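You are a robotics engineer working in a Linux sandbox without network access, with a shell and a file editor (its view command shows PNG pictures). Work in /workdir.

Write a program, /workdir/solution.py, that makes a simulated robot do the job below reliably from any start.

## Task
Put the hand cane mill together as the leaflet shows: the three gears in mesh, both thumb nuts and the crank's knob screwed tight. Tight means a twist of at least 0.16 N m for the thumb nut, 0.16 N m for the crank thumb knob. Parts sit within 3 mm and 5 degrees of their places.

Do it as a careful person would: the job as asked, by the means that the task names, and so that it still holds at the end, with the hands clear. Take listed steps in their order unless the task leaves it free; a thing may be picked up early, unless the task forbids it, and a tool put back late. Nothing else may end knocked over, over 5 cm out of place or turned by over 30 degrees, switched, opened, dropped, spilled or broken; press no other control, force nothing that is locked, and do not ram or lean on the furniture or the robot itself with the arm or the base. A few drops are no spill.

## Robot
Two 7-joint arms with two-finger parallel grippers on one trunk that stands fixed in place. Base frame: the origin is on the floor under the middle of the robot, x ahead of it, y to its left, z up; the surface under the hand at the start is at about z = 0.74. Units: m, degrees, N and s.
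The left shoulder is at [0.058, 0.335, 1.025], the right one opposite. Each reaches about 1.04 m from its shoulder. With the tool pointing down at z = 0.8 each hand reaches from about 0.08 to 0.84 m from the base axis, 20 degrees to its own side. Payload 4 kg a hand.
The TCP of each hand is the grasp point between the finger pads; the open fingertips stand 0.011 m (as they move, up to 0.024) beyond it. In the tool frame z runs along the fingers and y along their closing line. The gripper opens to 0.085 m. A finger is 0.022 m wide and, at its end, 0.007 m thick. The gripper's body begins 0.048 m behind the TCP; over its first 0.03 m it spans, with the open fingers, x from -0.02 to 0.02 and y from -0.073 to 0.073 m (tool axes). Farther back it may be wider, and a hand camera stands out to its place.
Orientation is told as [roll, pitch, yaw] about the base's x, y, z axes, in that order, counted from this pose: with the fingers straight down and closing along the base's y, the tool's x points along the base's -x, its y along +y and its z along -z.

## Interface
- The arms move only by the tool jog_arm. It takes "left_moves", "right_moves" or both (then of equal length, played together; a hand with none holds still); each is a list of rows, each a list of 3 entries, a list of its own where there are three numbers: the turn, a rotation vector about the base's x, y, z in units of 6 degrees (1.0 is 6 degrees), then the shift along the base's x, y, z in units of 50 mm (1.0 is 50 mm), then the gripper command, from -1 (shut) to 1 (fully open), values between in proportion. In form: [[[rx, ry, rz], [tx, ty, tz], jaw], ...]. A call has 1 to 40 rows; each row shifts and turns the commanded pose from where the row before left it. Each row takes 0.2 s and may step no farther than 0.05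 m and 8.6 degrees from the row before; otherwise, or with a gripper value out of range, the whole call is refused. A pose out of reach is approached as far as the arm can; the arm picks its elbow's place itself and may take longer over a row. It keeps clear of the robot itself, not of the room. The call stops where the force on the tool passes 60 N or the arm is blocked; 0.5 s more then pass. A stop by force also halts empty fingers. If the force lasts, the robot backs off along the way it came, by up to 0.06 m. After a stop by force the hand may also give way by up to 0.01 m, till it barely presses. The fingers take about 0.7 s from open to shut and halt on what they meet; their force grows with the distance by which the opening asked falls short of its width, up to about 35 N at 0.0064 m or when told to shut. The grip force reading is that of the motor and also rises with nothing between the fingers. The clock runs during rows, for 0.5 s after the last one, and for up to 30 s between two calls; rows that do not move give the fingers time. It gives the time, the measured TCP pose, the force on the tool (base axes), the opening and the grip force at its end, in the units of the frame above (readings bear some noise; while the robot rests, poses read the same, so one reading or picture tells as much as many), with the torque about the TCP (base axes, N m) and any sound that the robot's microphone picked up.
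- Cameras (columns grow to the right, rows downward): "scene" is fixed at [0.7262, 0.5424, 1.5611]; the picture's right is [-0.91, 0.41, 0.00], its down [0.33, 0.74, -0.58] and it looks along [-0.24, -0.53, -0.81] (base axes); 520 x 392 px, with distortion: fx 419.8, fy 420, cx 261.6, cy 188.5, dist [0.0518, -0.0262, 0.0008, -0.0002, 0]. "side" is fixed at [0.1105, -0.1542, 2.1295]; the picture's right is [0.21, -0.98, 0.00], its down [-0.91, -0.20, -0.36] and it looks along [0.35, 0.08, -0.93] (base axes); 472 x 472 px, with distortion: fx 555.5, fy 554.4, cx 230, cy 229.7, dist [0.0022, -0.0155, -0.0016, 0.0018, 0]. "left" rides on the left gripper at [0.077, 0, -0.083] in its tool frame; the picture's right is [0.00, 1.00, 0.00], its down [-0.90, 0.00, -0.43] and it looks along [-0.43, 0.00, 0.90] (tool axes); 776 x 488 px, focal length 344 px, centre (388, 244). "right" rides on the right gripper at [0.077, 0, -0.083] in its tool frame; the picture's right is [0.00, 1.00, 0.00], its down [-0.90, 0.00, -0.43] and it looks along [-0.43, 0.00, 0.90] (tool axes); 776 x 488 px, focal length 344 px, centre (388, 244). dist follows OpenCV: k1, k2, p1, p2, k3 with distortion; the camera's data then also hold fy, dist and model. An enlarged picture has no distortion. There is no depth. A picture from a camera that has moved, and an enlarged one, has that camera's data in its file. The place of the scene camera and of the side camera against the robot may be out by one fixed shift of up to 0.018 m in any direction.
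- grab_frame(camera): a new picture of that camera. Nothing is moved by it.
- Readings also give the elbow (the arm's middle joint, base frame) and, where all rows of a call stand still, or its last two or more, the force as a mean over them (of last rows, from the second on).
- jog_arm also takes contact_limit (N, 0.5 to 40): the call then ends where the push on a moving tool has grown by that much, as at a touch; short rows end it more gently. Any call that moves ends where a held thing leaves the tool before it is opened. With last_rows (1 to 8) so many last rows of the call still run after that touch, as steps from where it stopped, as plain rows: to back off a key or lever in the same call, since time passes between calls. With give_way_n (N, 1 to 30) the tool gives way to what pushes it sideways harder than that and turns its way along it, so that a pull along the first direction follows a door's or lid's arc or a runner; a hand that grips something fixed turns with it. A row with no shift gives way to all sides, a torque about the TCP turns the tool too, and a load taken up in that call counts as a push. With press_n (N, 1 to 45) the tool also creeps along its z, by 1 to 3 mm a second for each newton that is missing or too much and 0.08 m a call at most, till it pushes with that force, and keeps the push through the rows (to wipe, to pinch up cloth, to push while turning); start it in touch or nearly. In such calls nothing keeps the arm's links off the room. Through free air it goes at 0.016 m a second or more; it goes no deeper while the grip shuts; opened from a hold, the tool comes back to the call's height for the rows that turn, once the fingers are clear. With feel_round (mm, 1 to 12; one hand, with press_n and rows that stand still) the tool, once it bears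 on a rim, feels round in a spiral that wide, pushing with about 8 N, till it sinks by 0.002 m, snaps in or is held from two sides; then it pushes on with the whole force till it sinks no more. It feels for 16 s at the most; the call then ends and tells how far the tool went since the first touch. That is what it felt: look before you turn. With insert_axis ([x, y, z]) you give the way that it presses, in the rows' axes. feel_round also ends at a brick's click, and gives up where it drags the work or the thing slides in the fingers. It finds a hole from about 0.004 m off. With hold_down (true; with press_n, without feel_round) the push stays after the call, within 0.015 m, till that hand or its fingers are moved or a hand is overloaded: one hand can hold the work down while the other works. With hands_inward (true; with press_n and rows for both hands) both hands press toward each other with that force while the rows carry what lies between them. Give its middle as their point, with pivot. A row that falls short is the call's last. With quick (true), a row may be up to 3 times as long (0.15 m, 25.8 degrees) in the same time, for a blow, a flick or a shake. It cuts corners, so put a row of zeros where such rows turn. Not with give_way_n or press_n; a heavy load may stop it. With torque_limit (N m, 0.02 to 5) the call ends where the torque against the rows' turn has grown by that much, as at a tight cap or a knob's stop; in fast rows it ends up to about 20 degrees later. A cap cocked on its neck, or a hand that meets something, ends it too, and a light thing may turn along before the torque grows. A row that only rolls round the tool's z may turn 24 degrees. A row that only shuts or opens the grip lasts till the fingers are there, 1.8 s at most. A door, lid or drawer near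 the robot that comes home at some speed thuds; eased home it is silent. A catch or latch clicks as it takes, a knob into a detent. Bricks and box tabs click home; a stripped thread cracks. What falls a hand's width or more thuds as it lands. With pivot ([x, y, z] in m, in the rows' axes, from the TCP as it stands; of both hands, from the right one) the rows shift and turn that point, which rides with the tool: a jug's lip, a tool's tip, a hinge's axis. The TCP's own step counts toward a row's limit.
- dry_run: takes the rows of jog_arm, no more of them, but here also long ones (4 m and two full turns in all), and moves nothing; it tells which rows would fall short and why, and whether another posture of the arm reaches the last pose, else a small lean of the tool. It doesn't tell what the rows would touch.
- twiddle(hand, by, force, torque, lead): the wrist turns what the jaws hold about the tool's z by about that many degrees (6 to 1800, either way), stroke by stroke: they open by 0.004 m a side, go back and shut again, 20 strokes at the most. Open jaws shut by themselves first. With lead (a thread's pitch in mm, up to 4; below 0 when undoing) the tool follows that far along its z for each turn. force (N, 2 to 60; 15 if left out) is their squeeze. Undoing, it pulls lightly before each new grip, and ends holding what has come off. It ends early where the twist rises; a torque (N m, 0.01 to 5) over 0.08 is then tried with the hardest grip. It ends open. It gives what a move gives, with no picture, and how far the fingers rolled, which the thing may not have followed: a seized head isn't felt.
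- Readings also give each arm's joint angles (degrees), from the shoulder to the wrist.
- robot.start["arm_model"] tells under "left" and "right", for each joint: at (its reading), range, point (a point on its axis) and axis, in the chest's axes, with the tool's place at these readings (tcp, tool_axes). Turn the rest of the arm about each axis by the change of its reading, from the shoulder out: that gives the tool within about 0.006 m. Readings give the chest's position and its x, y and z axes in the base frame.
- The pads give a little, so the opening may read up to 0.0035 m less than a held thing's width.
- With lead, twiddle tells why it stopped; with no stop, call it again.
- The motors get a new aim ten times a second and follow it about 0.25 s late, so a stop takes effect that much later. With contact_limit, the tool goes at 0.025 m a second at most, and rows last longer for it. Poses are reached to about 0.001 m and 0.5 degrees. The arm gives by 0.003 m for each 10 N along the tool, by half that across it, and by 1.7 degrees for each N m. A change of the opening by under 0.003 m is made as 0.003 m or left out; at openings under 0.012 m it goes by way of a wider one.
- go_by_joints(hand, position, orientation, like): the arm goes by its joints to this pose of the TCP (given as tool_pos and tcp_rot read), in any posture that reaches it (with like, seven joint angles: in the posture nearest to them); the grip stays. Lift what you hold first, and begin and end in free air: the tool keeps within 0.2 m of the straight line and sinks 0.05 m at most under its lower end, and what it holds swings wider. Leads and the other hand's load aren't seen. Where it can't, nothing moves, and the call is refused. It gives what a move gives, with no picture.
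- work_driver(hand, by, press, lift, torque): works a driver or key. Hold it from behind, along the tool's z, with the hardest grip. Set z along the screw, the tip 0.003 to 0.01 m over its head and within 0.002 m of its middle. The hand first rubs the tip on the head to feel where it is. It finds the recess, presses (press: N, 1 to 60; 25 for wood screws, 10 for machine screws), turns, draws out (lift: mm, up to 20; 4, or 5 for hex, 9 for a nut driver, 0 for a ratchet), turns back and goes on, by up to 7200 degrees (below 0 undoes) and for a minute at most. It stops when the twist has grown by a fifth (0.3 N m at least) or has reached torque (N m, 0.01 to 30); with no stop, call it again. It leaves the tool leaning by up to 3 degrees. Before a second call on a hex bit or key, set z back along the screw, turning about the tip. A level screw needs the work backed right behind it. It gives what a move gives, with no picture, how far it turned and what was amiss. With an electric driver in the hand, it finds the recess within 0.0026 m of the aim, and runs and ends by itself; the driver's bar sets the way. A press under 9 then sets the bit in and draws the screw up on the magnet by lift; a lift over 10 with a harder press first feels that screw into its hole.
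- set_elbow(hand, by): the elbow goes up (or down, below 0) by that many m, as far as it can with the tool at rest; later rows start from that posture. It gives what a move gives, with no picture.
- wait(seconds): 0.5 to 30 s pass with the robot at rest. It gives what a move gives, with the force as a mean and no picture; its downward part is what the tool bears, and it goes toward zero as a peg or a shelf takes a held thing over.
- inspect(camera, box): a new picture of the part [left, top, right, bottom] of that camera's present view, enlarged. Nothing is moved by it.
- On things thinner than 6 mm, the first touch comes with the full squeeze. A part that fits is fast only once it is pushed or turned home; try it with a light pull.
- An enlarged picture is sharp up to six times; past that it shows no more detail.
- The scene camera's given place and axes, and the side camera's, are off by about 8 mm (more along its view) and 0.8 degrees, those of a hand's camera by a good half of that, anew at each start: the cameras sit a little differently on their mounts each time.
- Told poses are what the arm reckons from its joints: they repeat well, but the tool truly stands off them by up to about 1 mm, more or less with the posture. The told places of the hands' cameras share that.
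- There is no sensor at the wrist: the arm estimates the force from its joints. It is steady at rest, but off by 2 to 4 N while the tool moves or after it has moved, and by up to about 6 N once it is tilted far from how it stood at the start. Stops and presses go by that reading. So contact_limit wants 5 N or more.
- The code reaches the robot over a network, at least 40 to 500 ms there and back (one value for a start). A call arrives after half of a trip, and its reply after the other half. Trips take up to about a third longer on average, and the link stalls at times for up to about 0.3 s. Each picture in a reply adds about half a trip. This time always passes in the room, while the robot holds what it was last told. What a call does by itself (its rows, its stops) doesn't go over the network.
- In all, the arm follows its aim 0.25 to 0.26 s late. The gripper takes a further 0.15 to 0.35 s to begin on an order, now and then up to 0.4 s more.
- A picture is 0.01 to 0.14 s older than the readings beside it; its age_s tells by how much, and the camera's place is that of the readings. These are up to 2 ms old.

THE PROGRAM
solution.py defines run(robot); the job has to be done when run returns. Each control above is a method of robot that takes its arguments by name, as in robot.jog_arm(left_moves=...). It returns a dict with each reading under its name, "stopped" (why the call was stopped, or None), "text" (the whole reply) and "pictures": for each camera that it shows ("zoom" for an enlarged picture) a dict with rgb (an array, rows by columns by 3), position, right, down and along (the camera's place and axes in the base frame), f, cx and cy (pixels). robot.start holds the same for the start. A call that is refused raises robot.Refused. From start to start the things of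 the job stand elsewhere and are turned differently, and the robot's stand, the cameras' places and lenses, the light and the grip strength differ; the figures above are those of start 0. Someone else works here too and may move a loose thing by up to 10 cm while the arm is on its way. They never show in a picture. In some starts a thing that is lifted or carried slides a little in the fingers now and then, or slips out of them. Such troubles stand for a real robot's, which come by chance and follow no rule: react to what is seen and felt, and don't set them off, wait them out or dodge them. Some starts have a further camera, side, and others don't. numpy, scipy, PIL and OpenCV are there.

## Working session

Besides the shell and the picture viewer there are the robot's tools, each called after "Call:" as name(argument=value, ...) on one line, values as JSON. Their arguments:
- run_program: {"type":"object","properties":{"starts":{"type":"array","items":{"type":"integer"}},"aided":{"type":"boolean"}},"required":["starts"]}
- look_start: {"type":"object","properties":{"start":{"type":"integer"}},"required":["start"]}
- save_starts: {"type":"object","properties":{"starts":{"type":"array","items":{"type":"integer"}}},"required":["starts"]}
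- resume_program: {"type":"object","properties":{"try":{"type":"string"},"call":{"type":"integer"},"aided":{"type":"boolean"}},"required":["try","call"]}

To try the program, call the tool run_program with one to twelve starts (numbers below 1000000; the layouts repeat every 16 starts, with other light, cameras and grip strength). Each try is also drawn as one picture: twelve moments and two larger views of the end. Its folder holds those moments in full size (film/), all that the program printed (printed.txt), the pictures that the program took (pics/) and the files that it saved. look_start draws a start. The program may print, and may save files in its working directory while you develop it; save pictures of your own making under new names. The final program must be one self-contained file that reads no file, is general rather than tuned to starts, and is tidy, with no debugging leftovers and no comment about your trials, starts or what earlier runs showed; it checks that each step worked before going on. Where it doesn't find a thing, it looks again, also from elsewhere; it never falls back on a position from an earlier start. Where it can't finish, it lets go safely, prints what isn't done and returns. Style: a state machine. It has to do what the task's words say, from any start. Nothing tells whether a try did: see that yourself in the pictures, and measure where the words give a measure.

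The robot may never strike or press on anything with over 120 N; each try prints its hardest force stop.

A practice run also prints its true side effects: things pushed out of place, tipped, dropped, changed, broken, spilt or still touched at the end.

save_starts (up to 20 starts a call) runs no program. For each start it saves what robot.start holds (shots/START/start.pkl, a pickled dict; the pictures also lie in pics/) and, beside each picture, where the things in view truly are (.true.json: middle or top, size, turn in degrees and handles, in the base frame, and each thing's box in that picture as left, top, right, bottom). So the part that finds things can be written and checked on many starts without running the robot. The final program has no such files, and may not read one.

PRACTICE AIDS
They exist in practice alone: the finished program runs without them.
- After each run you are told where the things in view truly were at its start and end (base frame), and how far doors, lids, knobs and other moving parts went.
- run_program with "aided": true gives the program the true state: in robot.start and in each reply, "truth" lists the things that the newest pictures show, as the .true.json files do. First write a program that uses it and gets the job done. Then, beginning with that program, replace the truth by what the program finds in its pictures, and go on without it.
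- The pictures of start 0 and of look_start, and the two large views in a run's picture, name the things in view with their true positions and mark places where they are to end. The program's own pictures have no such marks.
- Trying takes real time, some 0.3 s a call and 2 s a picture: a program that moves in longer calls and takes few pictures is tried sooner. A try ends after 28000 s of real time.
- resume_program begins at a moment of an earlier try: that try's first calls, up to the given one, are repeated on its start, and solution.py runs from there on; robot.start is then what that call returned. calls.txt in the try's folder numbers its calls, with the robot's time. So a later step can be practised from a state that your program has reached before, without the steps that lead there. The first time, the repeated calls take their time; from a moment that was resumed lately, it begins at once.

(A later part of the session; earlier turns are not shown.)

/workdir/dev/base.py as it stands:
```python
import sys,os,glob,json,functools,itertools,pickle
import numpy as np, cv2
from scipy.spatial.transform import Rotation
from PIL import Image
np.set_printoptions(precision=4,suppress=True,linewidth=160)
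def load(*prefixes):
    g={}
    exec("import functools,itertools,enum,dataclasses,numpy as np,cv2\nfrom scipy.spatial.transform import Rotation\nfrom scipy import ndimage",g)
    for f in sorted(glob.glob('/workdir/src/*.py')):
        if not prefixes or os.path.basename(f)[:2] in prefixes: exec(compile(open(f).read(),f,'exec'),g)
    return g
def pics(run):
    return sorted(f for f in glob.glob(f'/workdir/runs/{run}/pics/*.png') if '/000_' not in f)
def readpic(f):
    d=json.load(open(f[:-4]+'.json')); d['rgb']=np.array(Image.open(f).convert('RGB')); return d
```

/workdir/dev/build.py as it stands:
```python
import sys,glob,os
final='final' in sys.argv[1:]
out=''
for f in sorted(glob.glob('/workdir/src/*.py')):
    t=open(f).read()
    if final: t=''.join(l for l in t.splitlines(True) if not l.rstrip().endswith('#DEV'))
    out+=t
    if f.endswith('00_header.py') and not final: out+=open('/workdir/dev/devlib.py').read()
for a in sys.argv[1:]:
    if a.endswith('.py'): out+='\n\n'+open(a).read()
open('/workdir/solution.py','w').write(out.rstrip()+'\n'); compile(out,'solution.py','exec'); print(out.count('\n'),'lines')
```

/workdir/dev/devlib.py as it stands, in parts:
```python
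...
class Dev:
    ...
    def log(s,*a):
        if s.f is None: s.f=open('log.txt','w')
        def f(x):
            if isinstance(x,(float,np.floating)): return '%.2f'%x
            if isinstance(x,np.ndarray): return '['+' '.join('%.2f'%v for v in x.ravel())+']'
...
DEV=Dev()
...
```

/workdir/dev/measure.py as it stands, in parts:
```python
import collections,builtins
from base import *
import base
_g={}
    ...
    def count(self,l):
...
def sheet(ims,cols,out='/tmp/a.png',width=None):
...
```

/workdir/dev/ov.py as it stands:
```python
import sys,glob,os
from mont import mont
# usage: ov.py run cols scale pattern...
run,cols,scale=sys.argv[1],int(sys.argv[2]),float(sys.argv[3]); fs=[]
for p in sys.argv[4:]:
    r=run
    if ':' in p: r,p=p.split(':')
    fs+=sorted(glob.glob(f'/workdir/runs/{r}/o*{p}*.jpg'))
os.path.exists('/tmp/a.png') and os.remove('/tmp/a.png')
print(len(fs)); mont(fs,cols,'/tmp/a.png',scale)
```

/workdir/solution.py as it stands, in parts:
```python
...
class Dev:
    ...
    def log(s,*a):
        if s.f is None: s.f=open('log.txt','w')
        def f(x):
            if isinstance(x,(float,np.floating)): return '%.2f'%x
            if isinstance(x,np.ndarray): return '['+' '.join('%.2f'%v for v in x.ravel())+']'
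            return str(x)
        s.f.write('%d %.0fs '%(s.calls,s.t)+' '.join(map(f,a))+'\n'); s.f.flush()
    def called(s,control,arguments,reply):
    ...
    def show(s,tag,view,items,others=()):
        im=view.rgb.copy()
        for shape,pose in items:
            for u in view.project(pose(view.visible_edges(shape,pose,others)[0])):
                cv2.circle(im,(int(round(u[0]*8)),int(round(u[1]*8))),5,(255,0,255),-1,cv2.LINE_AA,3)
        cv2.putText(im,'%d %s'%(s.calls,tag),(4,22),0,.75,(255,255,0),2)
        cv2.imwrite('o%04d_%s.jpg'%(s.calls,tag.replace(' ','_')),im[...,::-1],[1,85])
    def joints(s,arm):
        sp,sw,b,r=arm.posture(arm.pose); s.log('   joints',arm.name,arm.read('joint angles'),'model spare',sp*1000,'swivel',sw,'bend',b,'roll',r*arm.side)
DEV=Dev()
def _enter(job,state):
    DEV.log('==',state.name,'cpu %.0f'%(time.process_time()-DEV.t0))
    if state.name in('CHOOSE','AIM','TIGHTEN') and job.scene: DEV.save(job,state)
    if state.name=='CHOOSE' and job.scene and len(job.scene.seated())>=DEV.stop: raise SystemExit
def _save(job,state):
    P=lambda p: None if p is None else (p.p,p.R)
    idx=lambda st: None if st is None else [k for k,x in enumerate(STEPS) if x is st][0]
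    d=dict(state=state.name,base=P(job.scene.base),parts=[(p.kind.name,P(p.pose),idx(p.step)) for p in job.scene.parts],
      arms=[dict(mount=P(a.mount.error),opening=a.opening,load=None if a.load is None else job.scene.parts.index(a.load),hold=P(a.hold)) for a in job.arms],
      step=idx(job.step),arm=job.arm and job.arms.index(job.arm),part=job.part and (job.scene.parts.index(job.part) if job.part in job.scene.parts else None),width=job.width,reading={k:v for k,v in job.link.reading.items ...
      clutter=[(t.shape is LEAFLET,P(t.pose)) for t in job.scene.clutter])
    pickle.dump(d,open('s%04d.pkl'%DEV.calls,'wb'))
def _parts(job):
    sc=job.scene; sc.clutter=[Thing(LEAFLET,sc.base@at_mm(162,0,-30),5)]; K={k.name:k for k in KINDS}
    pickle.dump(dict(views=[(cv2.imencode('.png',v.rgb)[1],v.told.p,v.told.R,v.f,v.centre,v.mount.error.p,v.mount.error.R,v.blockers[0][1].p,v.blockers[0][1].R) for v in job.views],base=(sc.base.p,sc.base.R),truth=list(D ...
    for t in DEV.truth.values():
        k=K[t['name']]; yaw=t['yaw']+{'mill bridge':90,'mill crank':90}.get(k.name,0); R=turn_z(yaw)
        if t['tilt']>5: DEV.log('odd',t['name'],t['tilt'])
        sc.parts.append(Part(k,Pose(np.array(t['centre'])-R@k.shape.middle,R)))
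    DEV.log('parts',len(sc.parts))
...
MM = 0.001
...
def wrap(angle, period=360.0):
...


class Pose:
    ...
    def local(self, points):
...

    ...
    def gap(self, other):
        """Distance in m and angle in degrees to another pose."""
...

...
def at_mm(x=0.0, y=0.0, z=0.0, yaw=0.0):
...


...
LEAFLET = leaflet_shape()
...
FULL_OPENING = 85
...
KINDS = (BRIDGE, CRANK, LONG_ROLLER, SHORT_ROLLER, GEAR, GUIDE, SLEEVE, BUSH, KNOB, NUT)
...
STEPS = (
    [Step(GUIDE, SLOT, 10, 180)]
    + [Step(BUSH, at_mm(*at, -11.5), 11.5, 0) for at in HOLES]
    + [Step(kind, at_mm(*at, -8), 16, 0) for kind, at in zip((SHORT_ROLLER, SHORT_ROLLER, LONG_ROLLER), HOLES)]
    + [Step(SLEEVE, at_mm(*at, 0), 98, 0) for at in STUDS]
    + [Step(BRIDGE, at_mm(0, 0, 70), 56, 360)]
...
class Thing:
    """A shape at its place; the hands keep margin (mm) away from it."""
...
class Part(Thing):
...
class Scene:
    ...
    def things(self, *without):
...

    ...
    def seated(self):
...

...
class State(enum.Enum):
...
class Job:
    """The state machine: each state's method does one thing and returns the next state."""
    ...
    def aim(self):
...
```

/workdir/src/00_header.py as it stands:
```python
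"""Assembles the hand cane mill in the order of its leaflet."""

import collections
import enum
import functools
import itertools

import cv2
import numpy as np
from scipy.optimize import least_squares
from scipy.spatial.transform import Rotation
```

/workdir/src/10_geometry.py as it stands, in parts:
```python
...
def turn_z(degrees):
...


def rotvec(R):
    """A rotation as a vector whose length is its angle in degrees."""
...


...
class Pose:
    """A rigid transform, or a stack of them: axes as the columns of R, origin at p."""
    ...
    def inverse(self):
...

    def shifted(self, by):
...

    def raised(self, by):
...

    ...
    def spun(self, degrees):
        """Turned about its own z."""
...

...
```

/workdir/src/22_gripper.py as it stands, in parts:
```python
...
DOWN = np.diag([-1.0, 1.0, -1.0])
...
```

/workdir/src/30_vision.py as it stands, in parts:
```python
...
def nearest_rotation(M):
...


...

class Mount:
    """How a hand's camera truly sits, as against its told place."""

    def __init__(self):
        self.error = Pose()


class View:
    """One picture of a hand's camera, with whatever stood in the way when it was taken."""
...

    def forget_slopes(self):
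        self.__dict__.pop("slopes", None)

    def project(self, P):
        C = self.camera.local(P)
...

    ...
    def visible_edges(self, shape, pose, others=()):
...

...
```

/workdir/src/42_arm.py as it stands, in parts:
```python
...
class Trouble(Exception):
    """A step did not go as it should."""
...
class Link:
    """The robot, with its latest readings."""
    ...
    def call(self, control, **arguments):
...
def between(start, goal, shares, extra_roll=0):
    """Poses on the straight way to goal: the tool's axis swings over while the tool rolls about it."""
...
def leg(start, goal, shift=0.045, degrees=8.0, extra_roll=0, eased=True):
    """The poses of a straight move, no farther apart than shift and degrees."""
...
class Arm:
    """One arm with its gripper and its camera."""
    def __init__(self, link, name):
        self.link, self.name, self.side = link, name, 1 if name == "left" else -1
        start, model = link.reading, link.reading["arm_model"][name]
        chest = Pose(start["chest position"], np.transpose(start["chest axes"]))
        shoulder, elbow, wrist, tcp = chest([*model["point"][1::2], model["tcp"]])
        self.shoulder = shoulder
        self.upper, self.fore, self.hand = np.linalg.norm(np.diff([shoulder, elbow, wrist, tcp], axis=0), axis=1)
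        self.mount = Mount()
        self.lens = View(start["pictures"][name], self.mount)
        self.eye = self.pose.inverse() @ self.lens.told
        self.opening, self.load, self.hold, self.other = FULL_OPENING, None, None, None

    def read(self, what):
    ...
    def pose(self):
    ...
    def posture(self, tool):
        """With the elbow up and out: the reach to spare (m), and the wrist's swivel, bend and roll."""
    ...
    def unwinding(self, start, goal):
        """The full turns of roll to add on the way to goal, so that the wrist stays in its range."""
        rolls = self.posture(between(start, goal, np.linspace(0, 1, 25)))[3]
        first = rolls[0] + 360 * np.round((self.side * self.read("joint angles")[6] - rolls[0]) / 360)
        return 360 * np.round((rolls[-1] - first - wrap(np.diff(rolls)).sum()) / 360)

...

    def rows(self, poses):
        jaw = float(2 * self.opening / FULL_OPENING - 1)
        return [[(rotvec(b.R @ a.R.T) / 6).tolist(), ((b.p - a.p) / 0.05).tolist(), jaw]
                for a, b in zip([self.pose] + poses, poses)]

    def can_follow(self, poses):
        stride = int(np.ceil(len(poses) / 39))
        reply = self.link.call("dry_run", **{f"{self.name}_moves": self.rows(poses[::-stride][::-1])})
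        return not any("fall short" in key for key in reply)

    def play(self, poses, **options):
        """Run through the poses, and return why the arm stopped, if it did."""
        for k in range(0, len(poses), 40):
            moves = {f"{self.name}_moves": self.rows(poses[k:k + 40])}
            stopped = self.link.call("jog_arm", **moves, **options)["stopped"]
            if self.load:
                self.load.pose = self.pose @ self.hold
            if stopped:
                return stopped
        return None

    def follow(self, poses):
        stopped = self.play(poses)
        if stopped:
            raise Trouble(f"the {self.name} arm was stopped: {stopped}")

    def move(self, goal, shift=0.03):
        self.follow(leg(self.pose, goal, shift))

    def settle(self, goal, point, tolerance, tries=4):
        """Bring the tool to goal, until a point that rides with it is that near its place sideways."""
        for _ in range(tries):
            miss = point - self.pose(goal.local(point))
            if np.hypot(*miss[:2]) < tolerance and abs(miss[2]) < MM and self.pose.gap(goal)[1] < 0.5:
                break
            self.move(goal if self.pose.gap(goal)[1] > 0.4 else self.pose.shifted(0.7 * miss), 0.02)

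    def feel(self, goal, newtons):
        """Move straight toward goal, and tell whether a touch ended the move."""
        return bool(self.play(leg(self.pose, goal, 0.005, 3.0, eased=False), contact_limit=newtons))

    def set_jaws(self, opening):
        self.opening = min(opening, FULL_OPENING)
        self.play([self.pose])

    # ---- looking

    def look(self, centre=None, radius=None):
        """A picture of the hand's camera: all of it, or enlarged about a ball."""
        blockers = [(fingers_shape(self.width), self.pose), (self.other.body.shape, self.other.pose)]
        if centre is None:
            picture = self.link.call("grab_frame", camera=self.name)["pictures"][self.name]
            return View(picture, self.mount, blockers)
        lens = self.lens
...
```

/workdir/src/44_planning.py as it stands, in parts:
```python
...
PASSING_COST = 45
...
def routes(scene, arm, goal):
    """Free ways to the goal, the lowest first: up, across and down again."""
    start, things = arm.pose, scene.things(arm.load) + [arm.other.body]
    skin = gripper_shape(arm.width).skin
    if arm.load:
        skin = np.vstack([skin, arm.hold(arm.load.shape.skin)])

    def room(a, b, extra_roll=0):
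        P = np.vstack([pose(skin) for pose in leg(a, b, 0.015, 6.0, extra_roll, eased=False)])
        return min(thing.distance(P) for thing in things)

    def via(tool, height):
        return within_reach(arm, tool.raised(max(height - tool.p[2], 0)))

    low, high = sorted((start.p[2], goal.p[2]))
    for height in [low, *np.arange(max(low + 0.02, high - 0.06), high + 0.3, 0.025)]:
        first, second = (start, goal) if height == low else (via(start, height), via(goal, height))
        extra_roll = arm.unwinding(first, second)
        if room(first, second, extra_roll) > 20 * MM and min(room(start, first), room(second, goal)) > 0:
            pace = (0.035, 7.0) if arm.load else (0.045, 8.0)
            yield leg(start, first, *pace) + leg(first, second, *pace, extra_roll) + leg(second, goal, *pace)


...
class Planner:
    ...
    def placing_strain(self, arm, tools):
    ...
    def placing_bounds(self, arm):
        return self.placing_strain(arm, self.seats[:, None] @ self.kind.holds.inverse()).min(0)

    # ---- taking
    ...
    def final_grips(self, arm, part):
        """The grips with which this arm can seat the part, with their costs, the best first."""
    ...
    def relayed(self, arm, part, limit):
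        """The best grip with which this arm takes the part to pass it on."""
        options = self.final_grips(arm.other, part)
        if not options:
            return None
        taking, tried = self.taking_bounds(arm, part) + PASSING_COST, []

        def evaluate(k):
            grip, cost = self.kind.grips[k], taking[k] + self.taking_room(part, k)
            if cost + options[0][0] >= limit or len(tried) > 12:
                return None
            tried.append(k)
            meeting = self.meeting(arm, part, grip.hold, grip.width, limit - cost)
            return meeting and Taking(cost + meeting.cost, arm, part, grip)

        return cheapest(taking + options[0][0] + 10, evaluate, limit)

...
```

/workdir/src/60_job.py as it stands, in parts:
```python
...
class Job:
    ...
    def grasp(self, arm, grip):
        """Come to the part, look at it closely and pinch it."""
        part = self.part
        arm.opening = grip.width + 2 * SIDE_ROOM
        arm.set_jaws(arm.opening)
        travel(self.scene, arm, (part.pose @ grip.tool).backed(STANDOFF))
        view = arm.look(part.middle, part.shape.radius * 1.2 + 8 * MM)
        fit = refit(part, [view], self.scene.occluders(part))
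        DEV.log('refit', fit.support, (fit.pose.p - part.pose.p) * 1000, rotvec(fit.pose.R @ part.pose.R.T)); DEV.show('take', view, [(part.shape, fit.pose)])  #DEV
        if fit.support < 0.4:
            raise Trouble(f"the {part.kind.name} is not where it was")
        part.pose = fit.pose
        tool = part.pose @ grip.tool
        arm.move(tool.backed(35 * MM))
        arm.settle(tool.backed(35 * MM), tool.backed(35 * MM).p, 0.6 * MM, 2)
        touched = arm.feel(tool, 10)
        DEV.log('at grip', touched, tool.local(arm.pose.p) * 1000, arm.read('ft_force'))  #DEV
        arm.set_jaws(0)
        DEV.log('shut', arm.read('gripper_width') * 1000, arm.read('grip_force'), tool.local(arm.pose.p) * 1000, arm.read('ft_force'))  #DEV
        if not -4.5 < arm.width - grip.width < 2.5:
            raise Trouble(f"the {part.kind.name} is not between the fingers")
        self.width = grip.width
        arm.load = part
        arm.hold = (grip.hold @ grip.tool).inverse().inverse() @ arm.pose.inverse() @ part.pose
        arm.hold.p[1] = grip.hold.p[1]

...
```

View /tmp/a.png

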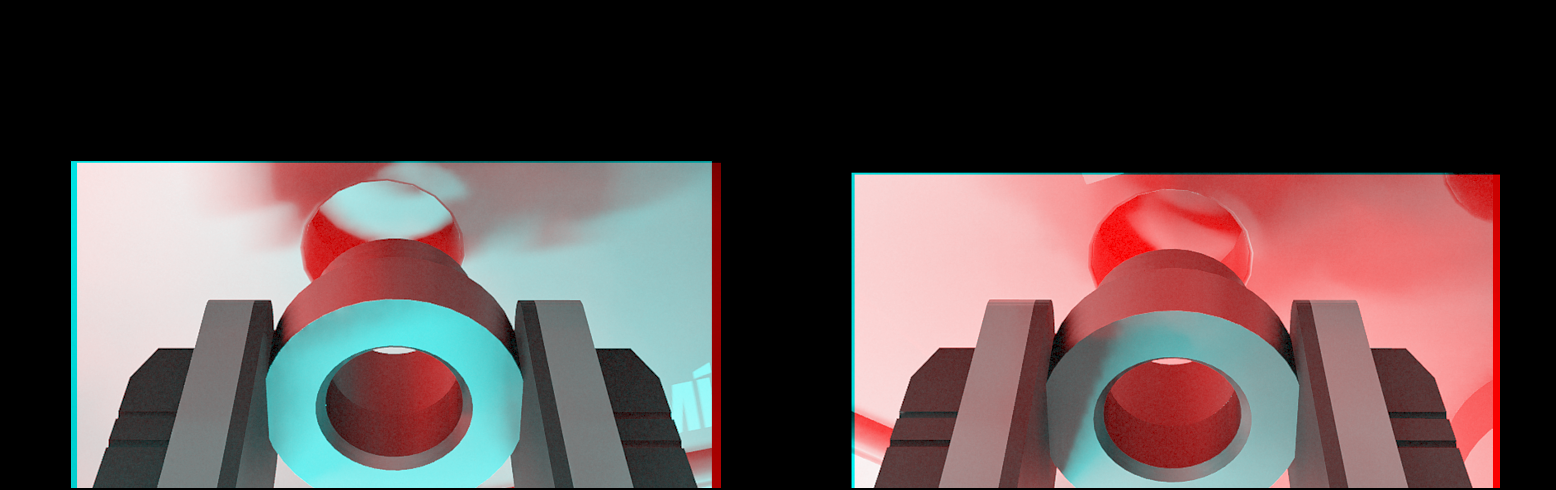

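```bash
cd /workdir/dev && cat > t21.py <<'E'
from measure import *
for run,h in (('008_start4','right'),('008_start15','left'),('008_start0','right')):
  P=pics(run)
  for f in sorted(glob.glob(f'/workdir/runs/{run}/s0*.pkl')):
    d=pickle.load(open(f,'rb')); r=d['reading']
    tool=Pose(r[h+'_tool_pos'],Rotation.from_euler('xyz',r[h+'_tcp_rot'],degrees=True).as_matrix()@DOWN)
    best=None
    for p in P:
        j=json.load(open(p[:-4]+'.json')); c=Pose(j['position'],nearest_rotation(np.column_stack([j['right'],j['down'],j['along']])))
        rel=tool.inverse()@c; e=np.linalg.norm(rel.p-[.077,0,-.083])
        if best is None or e<best[0]: best=(e,rel,p)
    e,rel,p=best
    print(os.path.basename(f),d['state'],os.path.basename(p),r[h+'_tcp_rot'],rel.p*1000,rel.R[:,2],rel.R[:,0])
E
python3 t21.py
```

```text
s0077.pkl CHOOSE 037_right.png [-0.1, 0.0, 160.2] [-33.5231 -59.5114 -29.5962] [-0.0049 -0.0027  1.    ] [0.7659 0.643  0.0055]
s0092.pkl AIM 115_zoom.png [-0.8, 0.9, 138.4] [ 76.9574   1.0846 -81.9244] [-0.432  -0.0005  0.9019] [0.0003 1.     0.0007]
s0103.pkl CHOOSE 125_zoom.png [0.1, 1.2, 139.0] [ 77.0447   1.0858 -83.303 ] [-0.4315  0.0007  0.9021] [ 0.0007  1.     -0.0004]
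s0115.pkl AIM 142_zoom.png [-0.2, 0.2, 165.3] [ 76.3677   0.842  -83.0374] [-0.4316 -0.0001  0.902 ] [-0.0001  1.      0.    ]
s0126.pkl CHOOSE 152_zoom.png [-0.1, 0.1, 168.1] [ 76.549    1.128  -82.7686] [-0.4308 -0.0007  0.9025] [-0.0005  1.      0.0005]
s0139.pkl AIM 168_zoom.png [0.3, 0.4, -149.8] [ 75.9133   0.4276 -83.471 ] [-0.4298 -0.0012  0.9029] [-0.0001  1.      0.0013]
s0077.pkl CHOOSE 094_left.png [0.2, 25.6, -179.6] [ 76.9718  -0.3761 -82.8793] [-0.431   0.0005  0.9023] [ 0.0002  1.     -0.0004]
s0089.pkl AIM 111_zoom.png [-0.1, 7.3, 139.4] [ 76.9849  -0.2508 -82.3854] [-0.4316  0.0015  0.9021] [ 0.0001  1.     -0.0016]
s0077.pkl CHOOSE 055_right.png [0.3, 0.1, 160.0] [ 72.4823  84.2493 -28.5328] [-0.0032 -0.0046  1.    ] [0.3434 0.9392 0.0054]
s0091.pkl AIM 114_zoom.png [-0.7, 22.6, 138.1] [ 78.074    0.809  -82.9837] [-0.43    0.0001  0.9028] [0.0003 1.     0.    ]
```

```bash
cd /workdir && cat > dev/x3.py <<'E'
def run(robot):
    link=Link(robot); L,R=Arm(link,'left'),Arm(link,'right'); L.other,R.other=R,L
    a=R; cmd=a.pose; rng=np.random.default_rng(1)
    def go(goal,shift=0.03,**o):
        nonlocal cmd
        poses=leg(cmd,goal,shift); jaw=1.0
        rows=[[(rotvec(b.R@c.R.T)/6).tolist(),((b.p-c.p)/.05).tolist(),jaw] for c,b in zip([cmd]+poses,poses)]
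        link.call('jog_arm',right_moves=rows,**o); cmd=goal
    def rep(tag,n=4):
        out=[(a.pose.p-cmd.p)*1000]; rr=[rotvec(a.pose.R@cmd.R.T)]
        for k in range(n):
            link.call('wait',seconds=0.5 if k<2 else 1.5); out.append((a.pose.p-cmd.p)*1000); rr.append(rotvec(a.pose.R@cmd.R.T))
        DEV.log(tag,*out,'rot',rr[0],rr[-1],'F',a.read('ft_force'))
    home=Pose((0.62,-0.2,0.95),turn_z(170)@DOWN)
    go(Pose((0.55,-0.2,1.0),turn_z(-90)@DOWN)); rep('long1')
    go(Pose((0.60,-0.2,0.97),turn_z(-170)@DOWN)); rep('long2')
    base=cmd
    for k in range(4):
        go(base.shifted(rng.normal(size=3)*[.04,.04,.01]).spun(rng.normal()*20)); rep('mid')
    base=cmd
    for k in range(8):
        d=rng.normal(size=3)*[.001,.001,0]; go(cmd.shifted(d)); rep('small %s'%np.round(d*1000,1),3)
    for k in range(4):
        go(cmd.raised(-0.012),0.005); rep('down',2); go(cmd.raised(0.012),0.005); rep('up',2)
E
python3 dev/build.py dev/x3.py
```

```text
1842 lines
```

Call:
run_program(starts=[0,4], aided=true)

```text
start 0: the program ran to its end; ended at 154 s after 86 calls; force stops 0; side effects: none; picture: runs/009_start0/film.png
truly, at the start (base frame, m): bronze bush middle [0.491, 0.281, 0.75], turned 171.0 degrees; long roller middle [0.831, 0.286, 0.807], turned 102.0 degrees; brass gear middle [0.446, -0.266, 0.751], turned 167.0 degrees; bronze bush middle [0.536, 0.225, 0.758], turned 165.0 degrees; short roller middle [0.722, 0.149, 0.803], turned -92.0 degrees; brass gear middle [0.413, -0.378, 0.751], turned -174.0 degrees; bronze bush middle [0.589, 0.093, 0.758], turned 178.0 degrees; short roller middle [0.73, 0.084, 0.803], turned -178.0 degrees; brass gear middle [0.563, -0.481, 0.759], turned -90.0 degrees; cane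 guide middle [0.668, 0.07, 0.779], turned -90.0 degrees; mill bridge middle [0.768, -0.395, 0.761], turned -90.0 degrees; spacer sleeve middle [0.779, 0.166, 0.783], turned -54.0 degrees; spacer sleeve middle [0.651, 0.131, 0.783], turned -176.0 degrees; mill crank middle [0.663, -0.349, 0.776], turned -90.0 degrees; thumb nut middle [0.526, 0.102, 0.755], turned 97.0 degrees; thumb nut middle [0.551, -0.291, 0.755], turned 53.0 degrees
truly, at the end (base frame, m): bronze bush middle [0.491, 0.281, 0.75], turned 171.0 degrees; long roller middle [0.831, 0.286, 0.807], turned 102.0 degrees; brass gear middle [0.446, -0.266, 0.751], turned 167.0 degrees; bronze bush middle [0.536, 0.225, 0.758], turned 165.0 degrees; short roller middle [0.722, 0.149, 0.803], turned -92.0 degrees; brass gear middle [0.413, -0.378, 0.751], turned -174.0 degrees; bronze bush middle [0.589, 0.093, 0.758], turned 178.0 degrees; short roller middle [0.73, 0.084, 0.803], turned -178.0 degrees; brass gear middle [0.563, -0.481, 0.759], turned -90.0 degrees; cane guide middle [0.668, 0.07, 0.779], turned -90.0 degrees; mill bridge middle [0.768, -0.395, 0.761], turned -90.0 degrees; spacer sleeve middle [0.779, 0.166, 0.783], turned -54.0 degrees; spacer sleeve middle [0.651, 0.131, 0.783], turned -176.0 degrees; mill crank middle [0.663, -0.349, 0.776], turned -90.0 degrees; thumb nut middle [0.526, 0.102, 0.755], turned 97.0 degrees; thumb nut middle [0.551, -0.291, 0.755], turned 53.0 degrees

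start 4: the program ran to its end; ended at 135 s after 86 calls; force stops 0; side effects: none; picture: runs/009_start4/film.png
truly, at the start (base frame, m): bronze bush middle [0.337, 0.132, 0.75], turned 36.0 degrees; long roller middle [0.661, 0.083, 0.815], turned -108.0 degrees; brass gear middle [0.477, -0.21, 0.759], turned -16.0 degrees; bronze bush middle [0.393, 0.117, 0.75], turned -69.0 degrees; short roller middle [0.791, 0.207, 0.795], turned -32.0 degrees; brass gear middle [0.417, -0.417, 0.751], turned 158.0 degrees; bronze bush middle [0.507, -0.041, 0.758], turned 92.0 degrees; short roller middle [0.718, 0.0, 0.804], turned -90.0 degrees; brass gear middle [0.536, -0.523, 0.759], turned 155.0 degrees; cane guide middle [0.618, 0.02, 0.779], turned -90.0 degrees; mill bridge middle [0.718, -0.445, 0.761], turned -90.0 degrees; spacer sleeve middle [0.601, 0.184, 0.783], turned 76.0 degrees; spacer sleeve middle [0.582, 0.105, 0.783], turned 57.0 degrees; mill crank middle [0.586, -0.394, 0.776], turned -16.0 degrees; thumb nut middle [0.374, -0.068, 0.747], turned -178.0 degrees; thumb nut middle [0.495, 0.032, 0.755], turned -11.0 degrees
truly, at the end (base frame, m): bronze bush middle [0.337, 0.132, 0.75], turned 36.0 degrees; long roller middle [0.661, 0.083, 0.815], turned -108.0 degrees; brass gear middle [0.477, -0.21, 0.759], turned -16.0 degrees; bronze bush middle [0.393, 0.117, 0.75], turned -69.0 degrees; short roller middle [0.791, 0.207, 0.795], turned -32.0 degrees; brass gear middle [0.417, -0.417, 0.751], turned 158.0 degrees; bronze bush middle [0.507, -0.041, 0.758], turned 92.0 degrees; short roller middle [0.718, 0.0, 0.804], turned -90.0 degrees; brass gear middle [0.536, -0.523, 0.759], turned 155.0 degrees;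 cane guide middle [0.618, 0.02, 0.779], turned -90.0 degrees; mill bridge middle [0.718, -0.445, 0.761], turned -90.0 degrees; spacer sleeve middle [0.601, 0.184, 0.783], turned 76.0 degrees; spacer sleeve middle [0.582, 0.105, 0.783], turned 57.0 degrees; mill crank middle [0.586, -0.394, 0.776], turned -16.0 degrees; thumb nut middle [0.374, -0.068, 0.747], turned -178.0 degrees; thumb nut middle [0.495, 0.032, 0.755], turned -11.0 degrees
```

```bash
cd /workdir && cut -c1-200 runs/009_start0/log.txt; echo; head -14 runs/009_start4/log.txt | cut -c1-200
```

```text
5 12s long1 [-0.20 0.50 -0.20] [-0.20 0.50 0.00] [-0.20 0.50 -0.10] [-0.20 0.40 -0.10] [-0.20 0.50 -0.10] rot [-0.30 0.10 0.30] [-0.30 0.10 0.30] F [-0.20 -0.70 -0.50]
10 24s long2 [-0.20 -0.30 -0.40] [-0.20 -0.40 -0.10] [-0.20 -0.40 -0.20] [-0.20 -0.40 -0.20] [-0.20 -0.40 -0.20] rot [0.28 0.15 0.20] [0.28 0.15 0.20] F [-0.30 -2.10 -1.40]
15 34s mid [-0.82 0.04 -0.20] [-0.62 -0.36 -0.30] [-0.62 -0.36 -0.30] [-0.62 -0.36 -0.30] [-0.62 -0.36 -0.30] rot [-0.10 -0.20 -0.06] [-0.10 -0.20 -0.16] F [-0.10 -1.20 0.10]
20 45s mid [-0.31 0.45 -0.13] [-0.41 0.25 0.17] [-0.41 0.25 0.07] [-0.41 0.25 0.07] [-0.41 0.25 0.07] rot [0.20 -0.01 0.02] [0.20 -0.01 0.02] F [-0.90 1.60 -0.90]
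25 54s mid [0.02 0.13 -0.78] [0.22 0.13 -0.48] [0.22 0.13 -0.38] [0.22 0.13 -0.38] [0.22 0.13 -0.38] rot [0.10 0.10 -0.17] [0.10 0.10 -0.17] F [2.60 -0.90 0.60]
30 63s mid [0.06 -0.48 -0.28] [0.26 -0.28 -0.48] [0.26 -0.18 -0.48] [0.26 -0.18 -0.48] [0.26 -0.18 -0.48] rot [0.11 0.20 0.08] [0.11 0.20 0.08] F [-0.30 -0.50 0.70]
34 70s small [ 0.  -0.3 -0. ] [0.22 0.01 -0.48] [0.22 0.01 -0.48] [0.22 0.01 -0.48] [0.22 0.11 -0.48] rot [0.11 0.20 0.08] [0.11 0.20 0.08] F [-0.20 -0.50 0.70]
38 76s small [-0.3  0.  -0. ] [0.48 0.00 -0.48] [0.48 0.10 -0.48] [0.48 0.10 -0.48] [0.48 0.10 -0.48] rot [0.11 0.20 0.08] [0.11 0.20 0.08] F [-0.20 -0.60 0.60]
42 83s small [ 1.3  1.  -0. ] [-0.22 0.39 -0.18] [-0.22 0.29 -0.18] [-0.22 0.29 -0.28] [-0.22 0.39 -0.18] rot [0.11 0.20 0.18] [0.11 0.20 0.08] F [-0.70 -0.50 0.70]
46 90s small [-1.9 -0.2 -0. ] [0.27 -0.03 -0.28] [0.37 0.07 -0.38] [0.37 0.07 -0.28] [0.37 0.07 -0.28] rot [0.11 0.20 0.08] [0.11 0.20 0.08] F [0.10 -0.50 0.50]
50 96s small [0.2 0.2 0. ] [0.16 -0.15 -0.28] [0.16 -0.15 -0.28] [0.26 -0.25 -0.28] [0.16 -0.15 -0.28] rot [0.11 0.20 0.08] [0.11 0.20 0.08] F [0.00 -0.50 0.40]
54 103s small [-1.1 -0.4  0. ] [-0.23 -0.57 -0.48] [-0.13 -0.47 -0.38] [-0.13 -0.47 -0.38] [-0.13 -0.47 -0.38] rot [0.11 0.20 0.08] [0.11 0.20 0.08] F [0.30 -0.80 0.60]
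58 109s small [ 0.6  0.7 -0. ] [-0.38 0.07 0.12] [-0.48 -0.03 0.02] [-0.48 -0.03 0.02] [-0.48 -0.03 0.02] rot [0.11 0.20 0.18] [0.11 0.20 0.08] F [0.50 -0.80 -0.30]
62 116s small [-1.6  0.2  0. ] [0.17 0.20 -0.38] [0.27 0.20 -0.28] [0.27 0.20 -0.28] [0.27 0.20 -0.28] rot [0.11 0.20 0.18] [0.11 0.20 0.08] F [0.20 -0.40 0.30]
65 120s down [0.37 -0.20 -0.18] [0.37 -0.20 0.02] [0.37 -0.20 -0.08] rot [0.11 0.20 0.08] [0.11 0.20 0.08] F [0.00 -0.30 0.00]
68 125s up [0.37 -0.10 0.12] [0.37 -0.10 -0.28] [0.37 -0.10 -0.18] rot [0.11 0.20 0.08] [0.11 0.20 0.08] F [0.80 -1.50 -0.90]
71 130s down [-0.23 0.20 -0.48] [-0.23 0.30 -0.18] [-0.23 0.30 -0.18] rot [0.11 0.30 0.18] [0.11 0.20 0.08] F [-0.10 -1.40 1.30]
74 134s up [-0.53 0.30 -0.18] [-0.43 0.30 -0.48] [-0.43 0.30 -0.38] rot [0.11 0.20 0.08] [0.11 0.20 0.08] F [0.50 -1.00 -1.80]
77 139s down [0.17 0.20 -0.68] [0.27 0.30 -0.28] [0.27 0.20 -0.28] rot [0.11 0.30 0.08] [0.11 0.20 0.08] F [1.10 -0.80 1.20]
80 144s up [-0.33 0.40 -0.48] [-0.33 0.30 -0.58] [-0.33 0.30 -0.58] rot [0.11 0.20 0.08] [0.11 0.20 0.08] F [0.80 -1.60 -0.90]
83 149s down [-0.33 -0.20 -0.38] [-0.23 0.10 -0.08] [-0.23 0.10 -0.18] rot [0.11 0.30 0.08] [0.11 0.20 0.08] F [0.60 -0.30 -0.10]
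86 153s up [-0.23 0.30 -0.38] [-0.23 0.30 -0.58] [-0.23 0.30 -0.48] rot [0.11 0.20 0.08] [0.11 0.20 0.08] F [0.70 -0.40 -1.90]

5 11s long1 [0.60 -0.10 -0.60] [0.40 0.00 -0.60] [0.40 0.00 -0.70] [0.30 0.00 -0.70] [0.40 0.00 -0.70] rot [0.00 0.00 -0.20] [0.00 0.00 -0.10] F [-0.20 -1.30 -1.80]
10 22s long2 [0.40 0.30 -0.60] [0.40 0.10 -0.50] [0.40 0.10 -0.50] [0.40 0.10 -0.50] [0.40 0.10 -0.50] rot [0.00 0.00 0.20] [0.00 0.00 0.30] F [-0.70 -1.90 -0.90]
15 31s mid [0.38 0.54 -0.30] [0.28 0.34 -0.30] [0.28 0.34 -0.40] [0.28 0.34 -0.40] [0.28 0.34 -0.40] rot [-0.22 -0.04 0.14] [-0.16 -0.12 0.04] F [-0.40 -0.10 -0.30]
20 40s mid [0.79 0.15 -1.13] [0.79 0.05 -0.63] [0.79 0.05 -0.73] [0.79 0.05 -0.73] [0.79 0.05 -0.73] rot [0.01 0.20 -0.18] [0.01 0.20 -0.08] F [-0.80 0.30 -0.80]
25 48s mid [0.62 -0.17 -0.38] [0.82 -0.17 -0.68] [0.82 -0.17 -0.58] [0.82 -0.17 -0.58] [0.82 -0.17 -0.58] rot [0.00 0.10 -0.27] [0.00 0.20 -0.27] F [-0.10 0.10 -1.70]
30 57s mid [-0.24 -0.08 -0.78] [0.16 0.32 -1.08] [0.16 0.32 -0.98] [0.16 0.32 -0.98] [0.16 0.32 -0.98] rot [0.00 0.10 -0.12] [0.01 0.20 -0.12] F [-0.40 -0.70 -1.00]
34 62s small [ 0.  -0.3 -0. ] [0.12 0.71 -0.98] [0.12 0.71 -0.98] [0.12 0.71 -0.98] [0.12 0.71 -0.98] rot [0.01 0.20 -0.12] [0.01 0.20 -0.12] F [-0.40 -0.50 -0.80]
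38 68s small [-0.3  0.  -0. ] [0.18 -0.50 -0.88] [0.18 -0.30 -0.78] [0.18 -0.30 -0.78] [0.18 -0.30 -0.78] rot [0.01 0.20 -0.12] [0.01 0.20 -0.12] F [-0.50 -0.80 -0.50]
42 74s small [ 1.3  1.  -0. ] [0.28 0.19 -0.58] [0.28 0.09 -0.48] [0.28 -0.01 -0.48] [0.28 0.09 -0.48] rot [0.01 0.20 -0.12] [0.01 0.20 -0.12] F [-0.70 -0.20 -0.90]
46 80s small [-1.9 -0.2 -0. ] [0.17 0.27 -0.88] [0.37 0.27 -0.58] [0.37 0.27 -0.68] [0.37 0.27 -0.68] rot [0.01 0.20 -0.12] [0.01 0.20 -0.12] F [0.20 0.00 -1.40]
50 85s small [0.2 0.2 0. ] [0.16 0.05 -0.68] [0.16 0.05 -0.68] [0.16 0.05 -0.68] [0.16 0.05 -0.68] rot [0.01 0.20 -0.12] [0.01 0.20 -0.12] F [0.30 -0.10 -1.30]
54 91s small [-1.1 -0.4  0. ] [-0.23 -0.27 -1.08] [-0.03 -0.17 -0.98] [-0.03 -0.17 -0.98] [-0.03 -0.17 -0.98] rot [0.01 0.20 -0.12] [0.01 0.20 -0.12] F [-0.30 -0.30 -1.30]
58 97s small [ 0.6  0.7 -0. ] [0.72 -0.13 -0.88] [0.62 -0.23 -0.88] [0.62 -0.23 -0.98] [0.62 -0.23 -0.88] rot [0.01 0.20 -0.12] [0.01 0.20 -0.12] F [-0.20 -0.30 -1.80]
62 102s small [-1.6  0.2  0. ] [0.67 -0.00 -1.18] [0.77 -0.10 -1.08] [0.77 -0.10 -1.08] [0.77 -0.10 -1.08] rot [0.01 0.20 -0.12] [0.01 0.20 -0.12] F [-0.40 -0.10 -1.00]
```

```bash
cd /workdir
cat > dev/devlib.py <<'E'
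# ---- development aids
import pickle, time, io, base64, zlib
class Dev:
    def __init__(s): s.f=None; s.n=0; s.t=0; s.calls=0; s.t0=time.process_time(); s.truth={}; s.stop=99; s.verbose=False; s.states=True
    def log(s,*a):
        if s.f is None: s.f=open('log.txt','w')
        def f(x):
            if isinstance(x,(float,np.floating)): return '%.2f'%x
            if isinstance(x,np.ndarray): return '['+' '.join('%.2f'%v for v in x.ravel())+']'
            return str(x)
        s.f.write('%d %.0fs '%(s.calls,s.t)+' '.join(map(f,a))+'\n'); s.f.flush()
    def called(s,control,arguments,reply):
        s.calls+=1; s.t=reply.get('t',s.t)
        for t in reply.get('truth',[]): s.truth[t['name'],tuple(t['centre'])]=t
        special=control=='twiddle' or any(k in arguments for k in('press_n','torque_limit','give_way_n'))
        if special or s.verbose and control=='jog_arm':
            s.log('   text',control,' | '.join(l for l in reply['text'].split('\n') if not l.startswith(('left_','right_','chest','t:','truth')))[:330])
        elif reply.get('stopped') and 'changed by as much' not in str(reply['stopped']): s.log('   stopped',control,str(reply['stopped'])[:200])
        for k in reply:
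            if ('sound' in k or 'heard' in k) and reply[k]: s.log('   SOUND',k,reply[k])
        if control=='dry_run' and any('fall short' in k for k in reply): s.log('   dry',reply['text'][:300].replace('\n',' | '))
    def show(s,tag,view,items,others=()):
        im=view.rgb.copy()
        for shape,pose in items:
            for u in view.project(pose(view.visible_edges(shape,pose,others)[0])):
                cv2.circle(im,(int(round(u[0]*8)),int(round(u[1]*8))),5,(255,0,255),-1,cv2.LINE_AA,3)
        cv2.putText(im,'%d %s'%(s.calls,tag),(4,22),0,.75,(255,255,0),2)
        cv2.imwrite('o%04d_%s.jpg'%(s.calls,tag.replace(' ','_')),im[...,::-1],[1,85])
    def joints(s,arm):
        sp,sw,b,r=arm.posture(arm.pose); s.log('   joints',arm.name,arm.read('joint angles'),'model spare',sp*1000,'swivel',sw,'bend',b,'roll',r*arm.side)
    def names(s):
        N={k:v for k,v in globals().items() if isinstance(v,(type,Shape,Kind,Placing)) and getattr(v,'__module__',__name__)==__name__}
        for k,st in enumerate(STEPS): N['step%d'%k]=st
        for k in KINDS: N['shape '+k.name]=k.shape
        return N
    def save(s,job,state):
        N={id(v):k for k,v in s.names().items()}
        class P(pickle.Pickler):
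            def persistent_id(p,o):
                if o is job.link.robot: return 'robot'
                if isinstance(o,Planner): return None
                if isinstance(o,np.ndarray) and o.dtype==np.uint8 and o.size>1e5: return 'none'
                if isinstance(o,np.ndarray) and o.dtype==np.float32 and o.size>1e5: return 'none'
                return N.get(id(o))
        pl=getattr(job,'planner',None); keep=pl and pl.checked
        if pl: pl.checked={}
        with open('s%04d.pkl'%s.calls,'wb') as f: P(f).dump((job,state.name,s.calls))
        if pl: pl.checked=keep
    def load(s,blob,robot):
        N=s.names(); N['robot']=robot; N['none']=None
        class U(pickle.Unpickler):
            def persistent_load(u,k): return N[k]
        job,state,s.calls=U(io.BytesIO(zlib.decompress(base64.b85decode(blob)))).load()
        fresh=Job.__new__(Job); s.patch(job)
        return job,State[state]
    def patch(s,job): pass
    def enter(s,job,state):
        s.log('==',state.name,job.step.kind.name if job.step and state.name!='CHOOSE' else '','cpu %.0f'%(time.process_time()-s.t0))
        if job.scene and s.states: s.save(job,state)
        if state.name=='CHOOSE' and job.scene and len(job.scene.seated())>=s.stop: raise SystemExit
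    def survey(s,views,base):
        pickle.dump(dict(views=[(cv2.imencode('.png',v.rgb)[1],v.told.p,v.told.R,v.f,v.centre,v.mount.error.p,v.mount.error.R,v.blockers[0][1].p,v.blockers[0][1].R) for v in views],base=(base.p,base.R),truth=list(s.truth.values())),open('survey.pkl','wb'))
    def parts(s,job):
        sc=job.scene; sc.clutter=[Thing(LEAFLET,sc.base@at_mm(162,0,-30),5)]; K={k.name:k for k in KINDS}
        s.survey(job.views,sc.base); job.views=[]
        for t in s.truth.values():
            k=K[t['name']]; yaw=t['yaw']+{'mill bridge':90,'mill crank':90}.get(k.name,0); R=turn_z(yaw)
            if t['tilt']>5: s.log('odd',t['name'],t['tilt'])
            sc.parts.append(Part(k,Pose(np.array(t['centre'])-R@k.shape.middle,R)))
        s.log('parts',len(sc.parts))
DEV=Dev()


E
cat > dev/build.py <<'E'
import sys,glob,os,zlib,base64
A=sys.argv[1:]; final='final' in A
out=''
for f in sorted(glob.glob('/workdir/src/*.py')):
    t=open(f).read()
    if final: t=''.join(l for l in t.splitlines(True) if not l.rstrip().endswith('#DEV'))
    out+=t
    if f.endswith('00_header.py') and not final: out+=open('/workdir/dev/devlib.py').read()
if not final:
    out+='\n\ndef run(robot):\n    try: Job(robot).run()\n    except SystemExit: pass\n'
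if 'resume' in A:
    run,call=A[A.index('resume')+1:][:2]
    blob=base64.b85encode(zlib.compress(open(f'/workdir/runs/{run}/s{int(call):04d}.pkl','rb').read()))
    out+=f'\n\nBLOB={blob!r}\ndef resume(job,state): job.run(state)\ndef run(robot):\n    try: resume(*DEV.load(BLOB,robot))\n    except SystemExit: pass\n'
for a in A:
    if a.endswith('.py'): out+='\n\n'+open(a).read()
    if a.startswith('stop='): out+='\nDEV.stop=%s\n'%a[5:]
open('/workdir/solution.py','w').write(out.rstrip()+'\n'); compile(out,'solution.py','exec'); print(out.count('\n'),'lines',len(out),'bytes')
E
python3 - <<'E'
import re
p='/workdir/src/42_arm.py'; t=open(p).read()
t=t.replace('''        self.opening, self.load, self.hold, self.other = FULL_OPENING, None, None, None
''','''        self.aim, self.opening = self.pose, FULL_OPENING
        self.load = self.hold = self.other = None
''')
a=t.index('    def rows(self, poses):'); b=t.index('    # ---- looking')
t=t[:a]+'''    def rows(self, poses):
        jaw = float(2 * self.opening / FULL_OPENING - 1)
        return {f"{self.name}_moves": [[(rotvec(b.R @ a.R.T) / 6).tolist(), ((b.p - a.p) / 0.05).tolist(), jaw]
                                       for a, b in zip([self.aim] + poses, poses)]}

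    def can_follow(self, poses):
        stride = int(np.ceil(len(poses) / 39))
        return not any("fall short" in key for key in self.link.call("dry_run", **self.rows(poses[::-stride][::-1])))

    def track(self, aim=None):
        """Keep count of the commanded pose: the one aimed at, drawn toward the one that was reached."""
        on_course = aim is not None and aim.gap(self.pose)[0] < 1.6 * MM and aim.gap(self.pose)[1] < 1
        self.aim = between(aim, self.pose, [0.35])[0] if on_course else self.pose
        if self.load:
            self.load.pose = self.pose @ self.hold

    def play(self, poses, **options):
        """Run through the poses, and return why the arm stopped, if it did."""
        for k in range(0, len(poses), 40):
            stopped = self.link.call("jog_arm", **self.rows(poses[k:k + 40]), **options)["stopped"]
            if stopped or "press_n" in options or "give_way_n" in options:
                self.track()
            elif k + 40 < len(poses):
                self.aim = poses[k + 39]
            else:
                self.track(poses[-1])
            if stopped:
                return stopped
        return None

    def follow(self, poses):
        """Run through the poses and come to rest."""
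        stopped = self.play(poses + poses[-1:] * 2)
        if stopped:
            raise Trouble(f"the {self.name} arm was stopped: {stopped}")

    def move(self, goal, shift=0.03):
        self.follow(leg(self.aim, goal, shift))

    def settle(self, goal, point, tolerance, tries=3):
        """Bring the tool to goal, until a point that rides with it is that near its place sideways."""
        for _ in range(tries):
            self.move(goal, 0.015)
            if np.hypot(*(point - self.pose(goal.local(point)))[:2]) < tolerance:
                break

    def feel(self, goal, newtons):
        """Move straight toward goal, and tell whether a touch ended the move."""
        return bool(self.play(leg(self.aim, goal, 0.005, 3.0, eased=False), contact_limit=newtons))

    def press(self, newtons, rows=5, **options):
        """Push straight down with this force."""
        self.play([self.aim] * rows, press_n=newtons, insert_axis=[0, 0, -1], **options)

    def set_jaws(self, opening):
        self.opening = min(opening, FULL_OPENING)
        self.play([self.aim])

'''+t[b:]
open(p,'w').write(t)

p='/workdir/src/44_planning.py'; t=open(p).read()
t=t.replace('start, things = arm.pose, scene.things(arm.load)','start, things = arm.aim, scene.things(arm.load)')
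t=t.replace('''        return self.placing_strain(arm, self.seats[:, None] @ self.kind.holds.inverse()).min(0)
''','''        if (arm, "bounds") not in self.checked:
            tools = self.seats[:, None] @ self.kind.holds.inverse()
            self.checked[arm, "bounds"] = self.placing_strain(arm, tools).min(0)
        return self.checked[arm, "bounds"]
''')
t=t.replace('''        options = self.final_grips(arm.other, part)
        if not options:''','''        options = limit > PASSING_COST and self.final_grips(arm.other, part)
        if not options:''')
open(p,'w').write(t)

p='/workdir/src/30_vision.py'; t=open(p).read()
t=t.replace('''    def forget_slopes(self):
        self.__dict__.pop("slopes", None)

''','''    def tinted(self, tint):
        """This view with all blacked out that is not of the given hue."""
        if tint is None:
            return self
        view = copy.copy(self)
        view.__dict__.pop("slopes", None)
        view.rgb = np.uint8(self.rgb * tint.match(self.rgb)[..., None])
        return view

''')
t=t.replace('''class Mount:''','''class Tint:
    """A range of hues (degrees) that are at least so saturated."""

    def __init__(self, hue, spread, saturation):
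        self.hue, self.spread, self.saturation = hue, spread, saturation

    def match(self, rgb):
        smooth = cv2.GaussianBlur(rgb.astype(np.float32) + 3, (0, 0), 0.8)
        hue, saturation, _ = np.moveaxis(cv2.cvtColor(smooth / 258, cv2.COLOR_RGB2HSV), -1, 0)
        return (np.clip(3 - 2 * np.abs(wrap(hue - self.hue)) / self.spread, 0, 1)
                * np.clip(3 * saturation / self.saturation - 2, 0, 1))


class Mount:''')
open(p,'w').write(t)
p='/workdir/src/00_header.py'; t=open(p).read(); t=t.replace('import collections\n','import collections\nimport copy\n'); open(p,'w').write(t)
E
cd dev && cat > t22.py <<'E'
from measure import *
ims=[]
for run,n in (('008_start15','108'),('008_start15','111'),('008_start0','114'),('008_start0','108'),('008_start4','114'),('008_start15','101')):
    P=[p for p in pics(run) if os.path.basename(p)[:3]>=n and 'zoom' in p][0]
    v=View(readpic(P),Mount()); ims.append(np.vstack([v.rgb,v.tinted(Tint(0,16,.45)).rgb])[:,200:580])
sheet(ims,6,width=1600)
E
python3 t22.py
```

```text
(no output)
```

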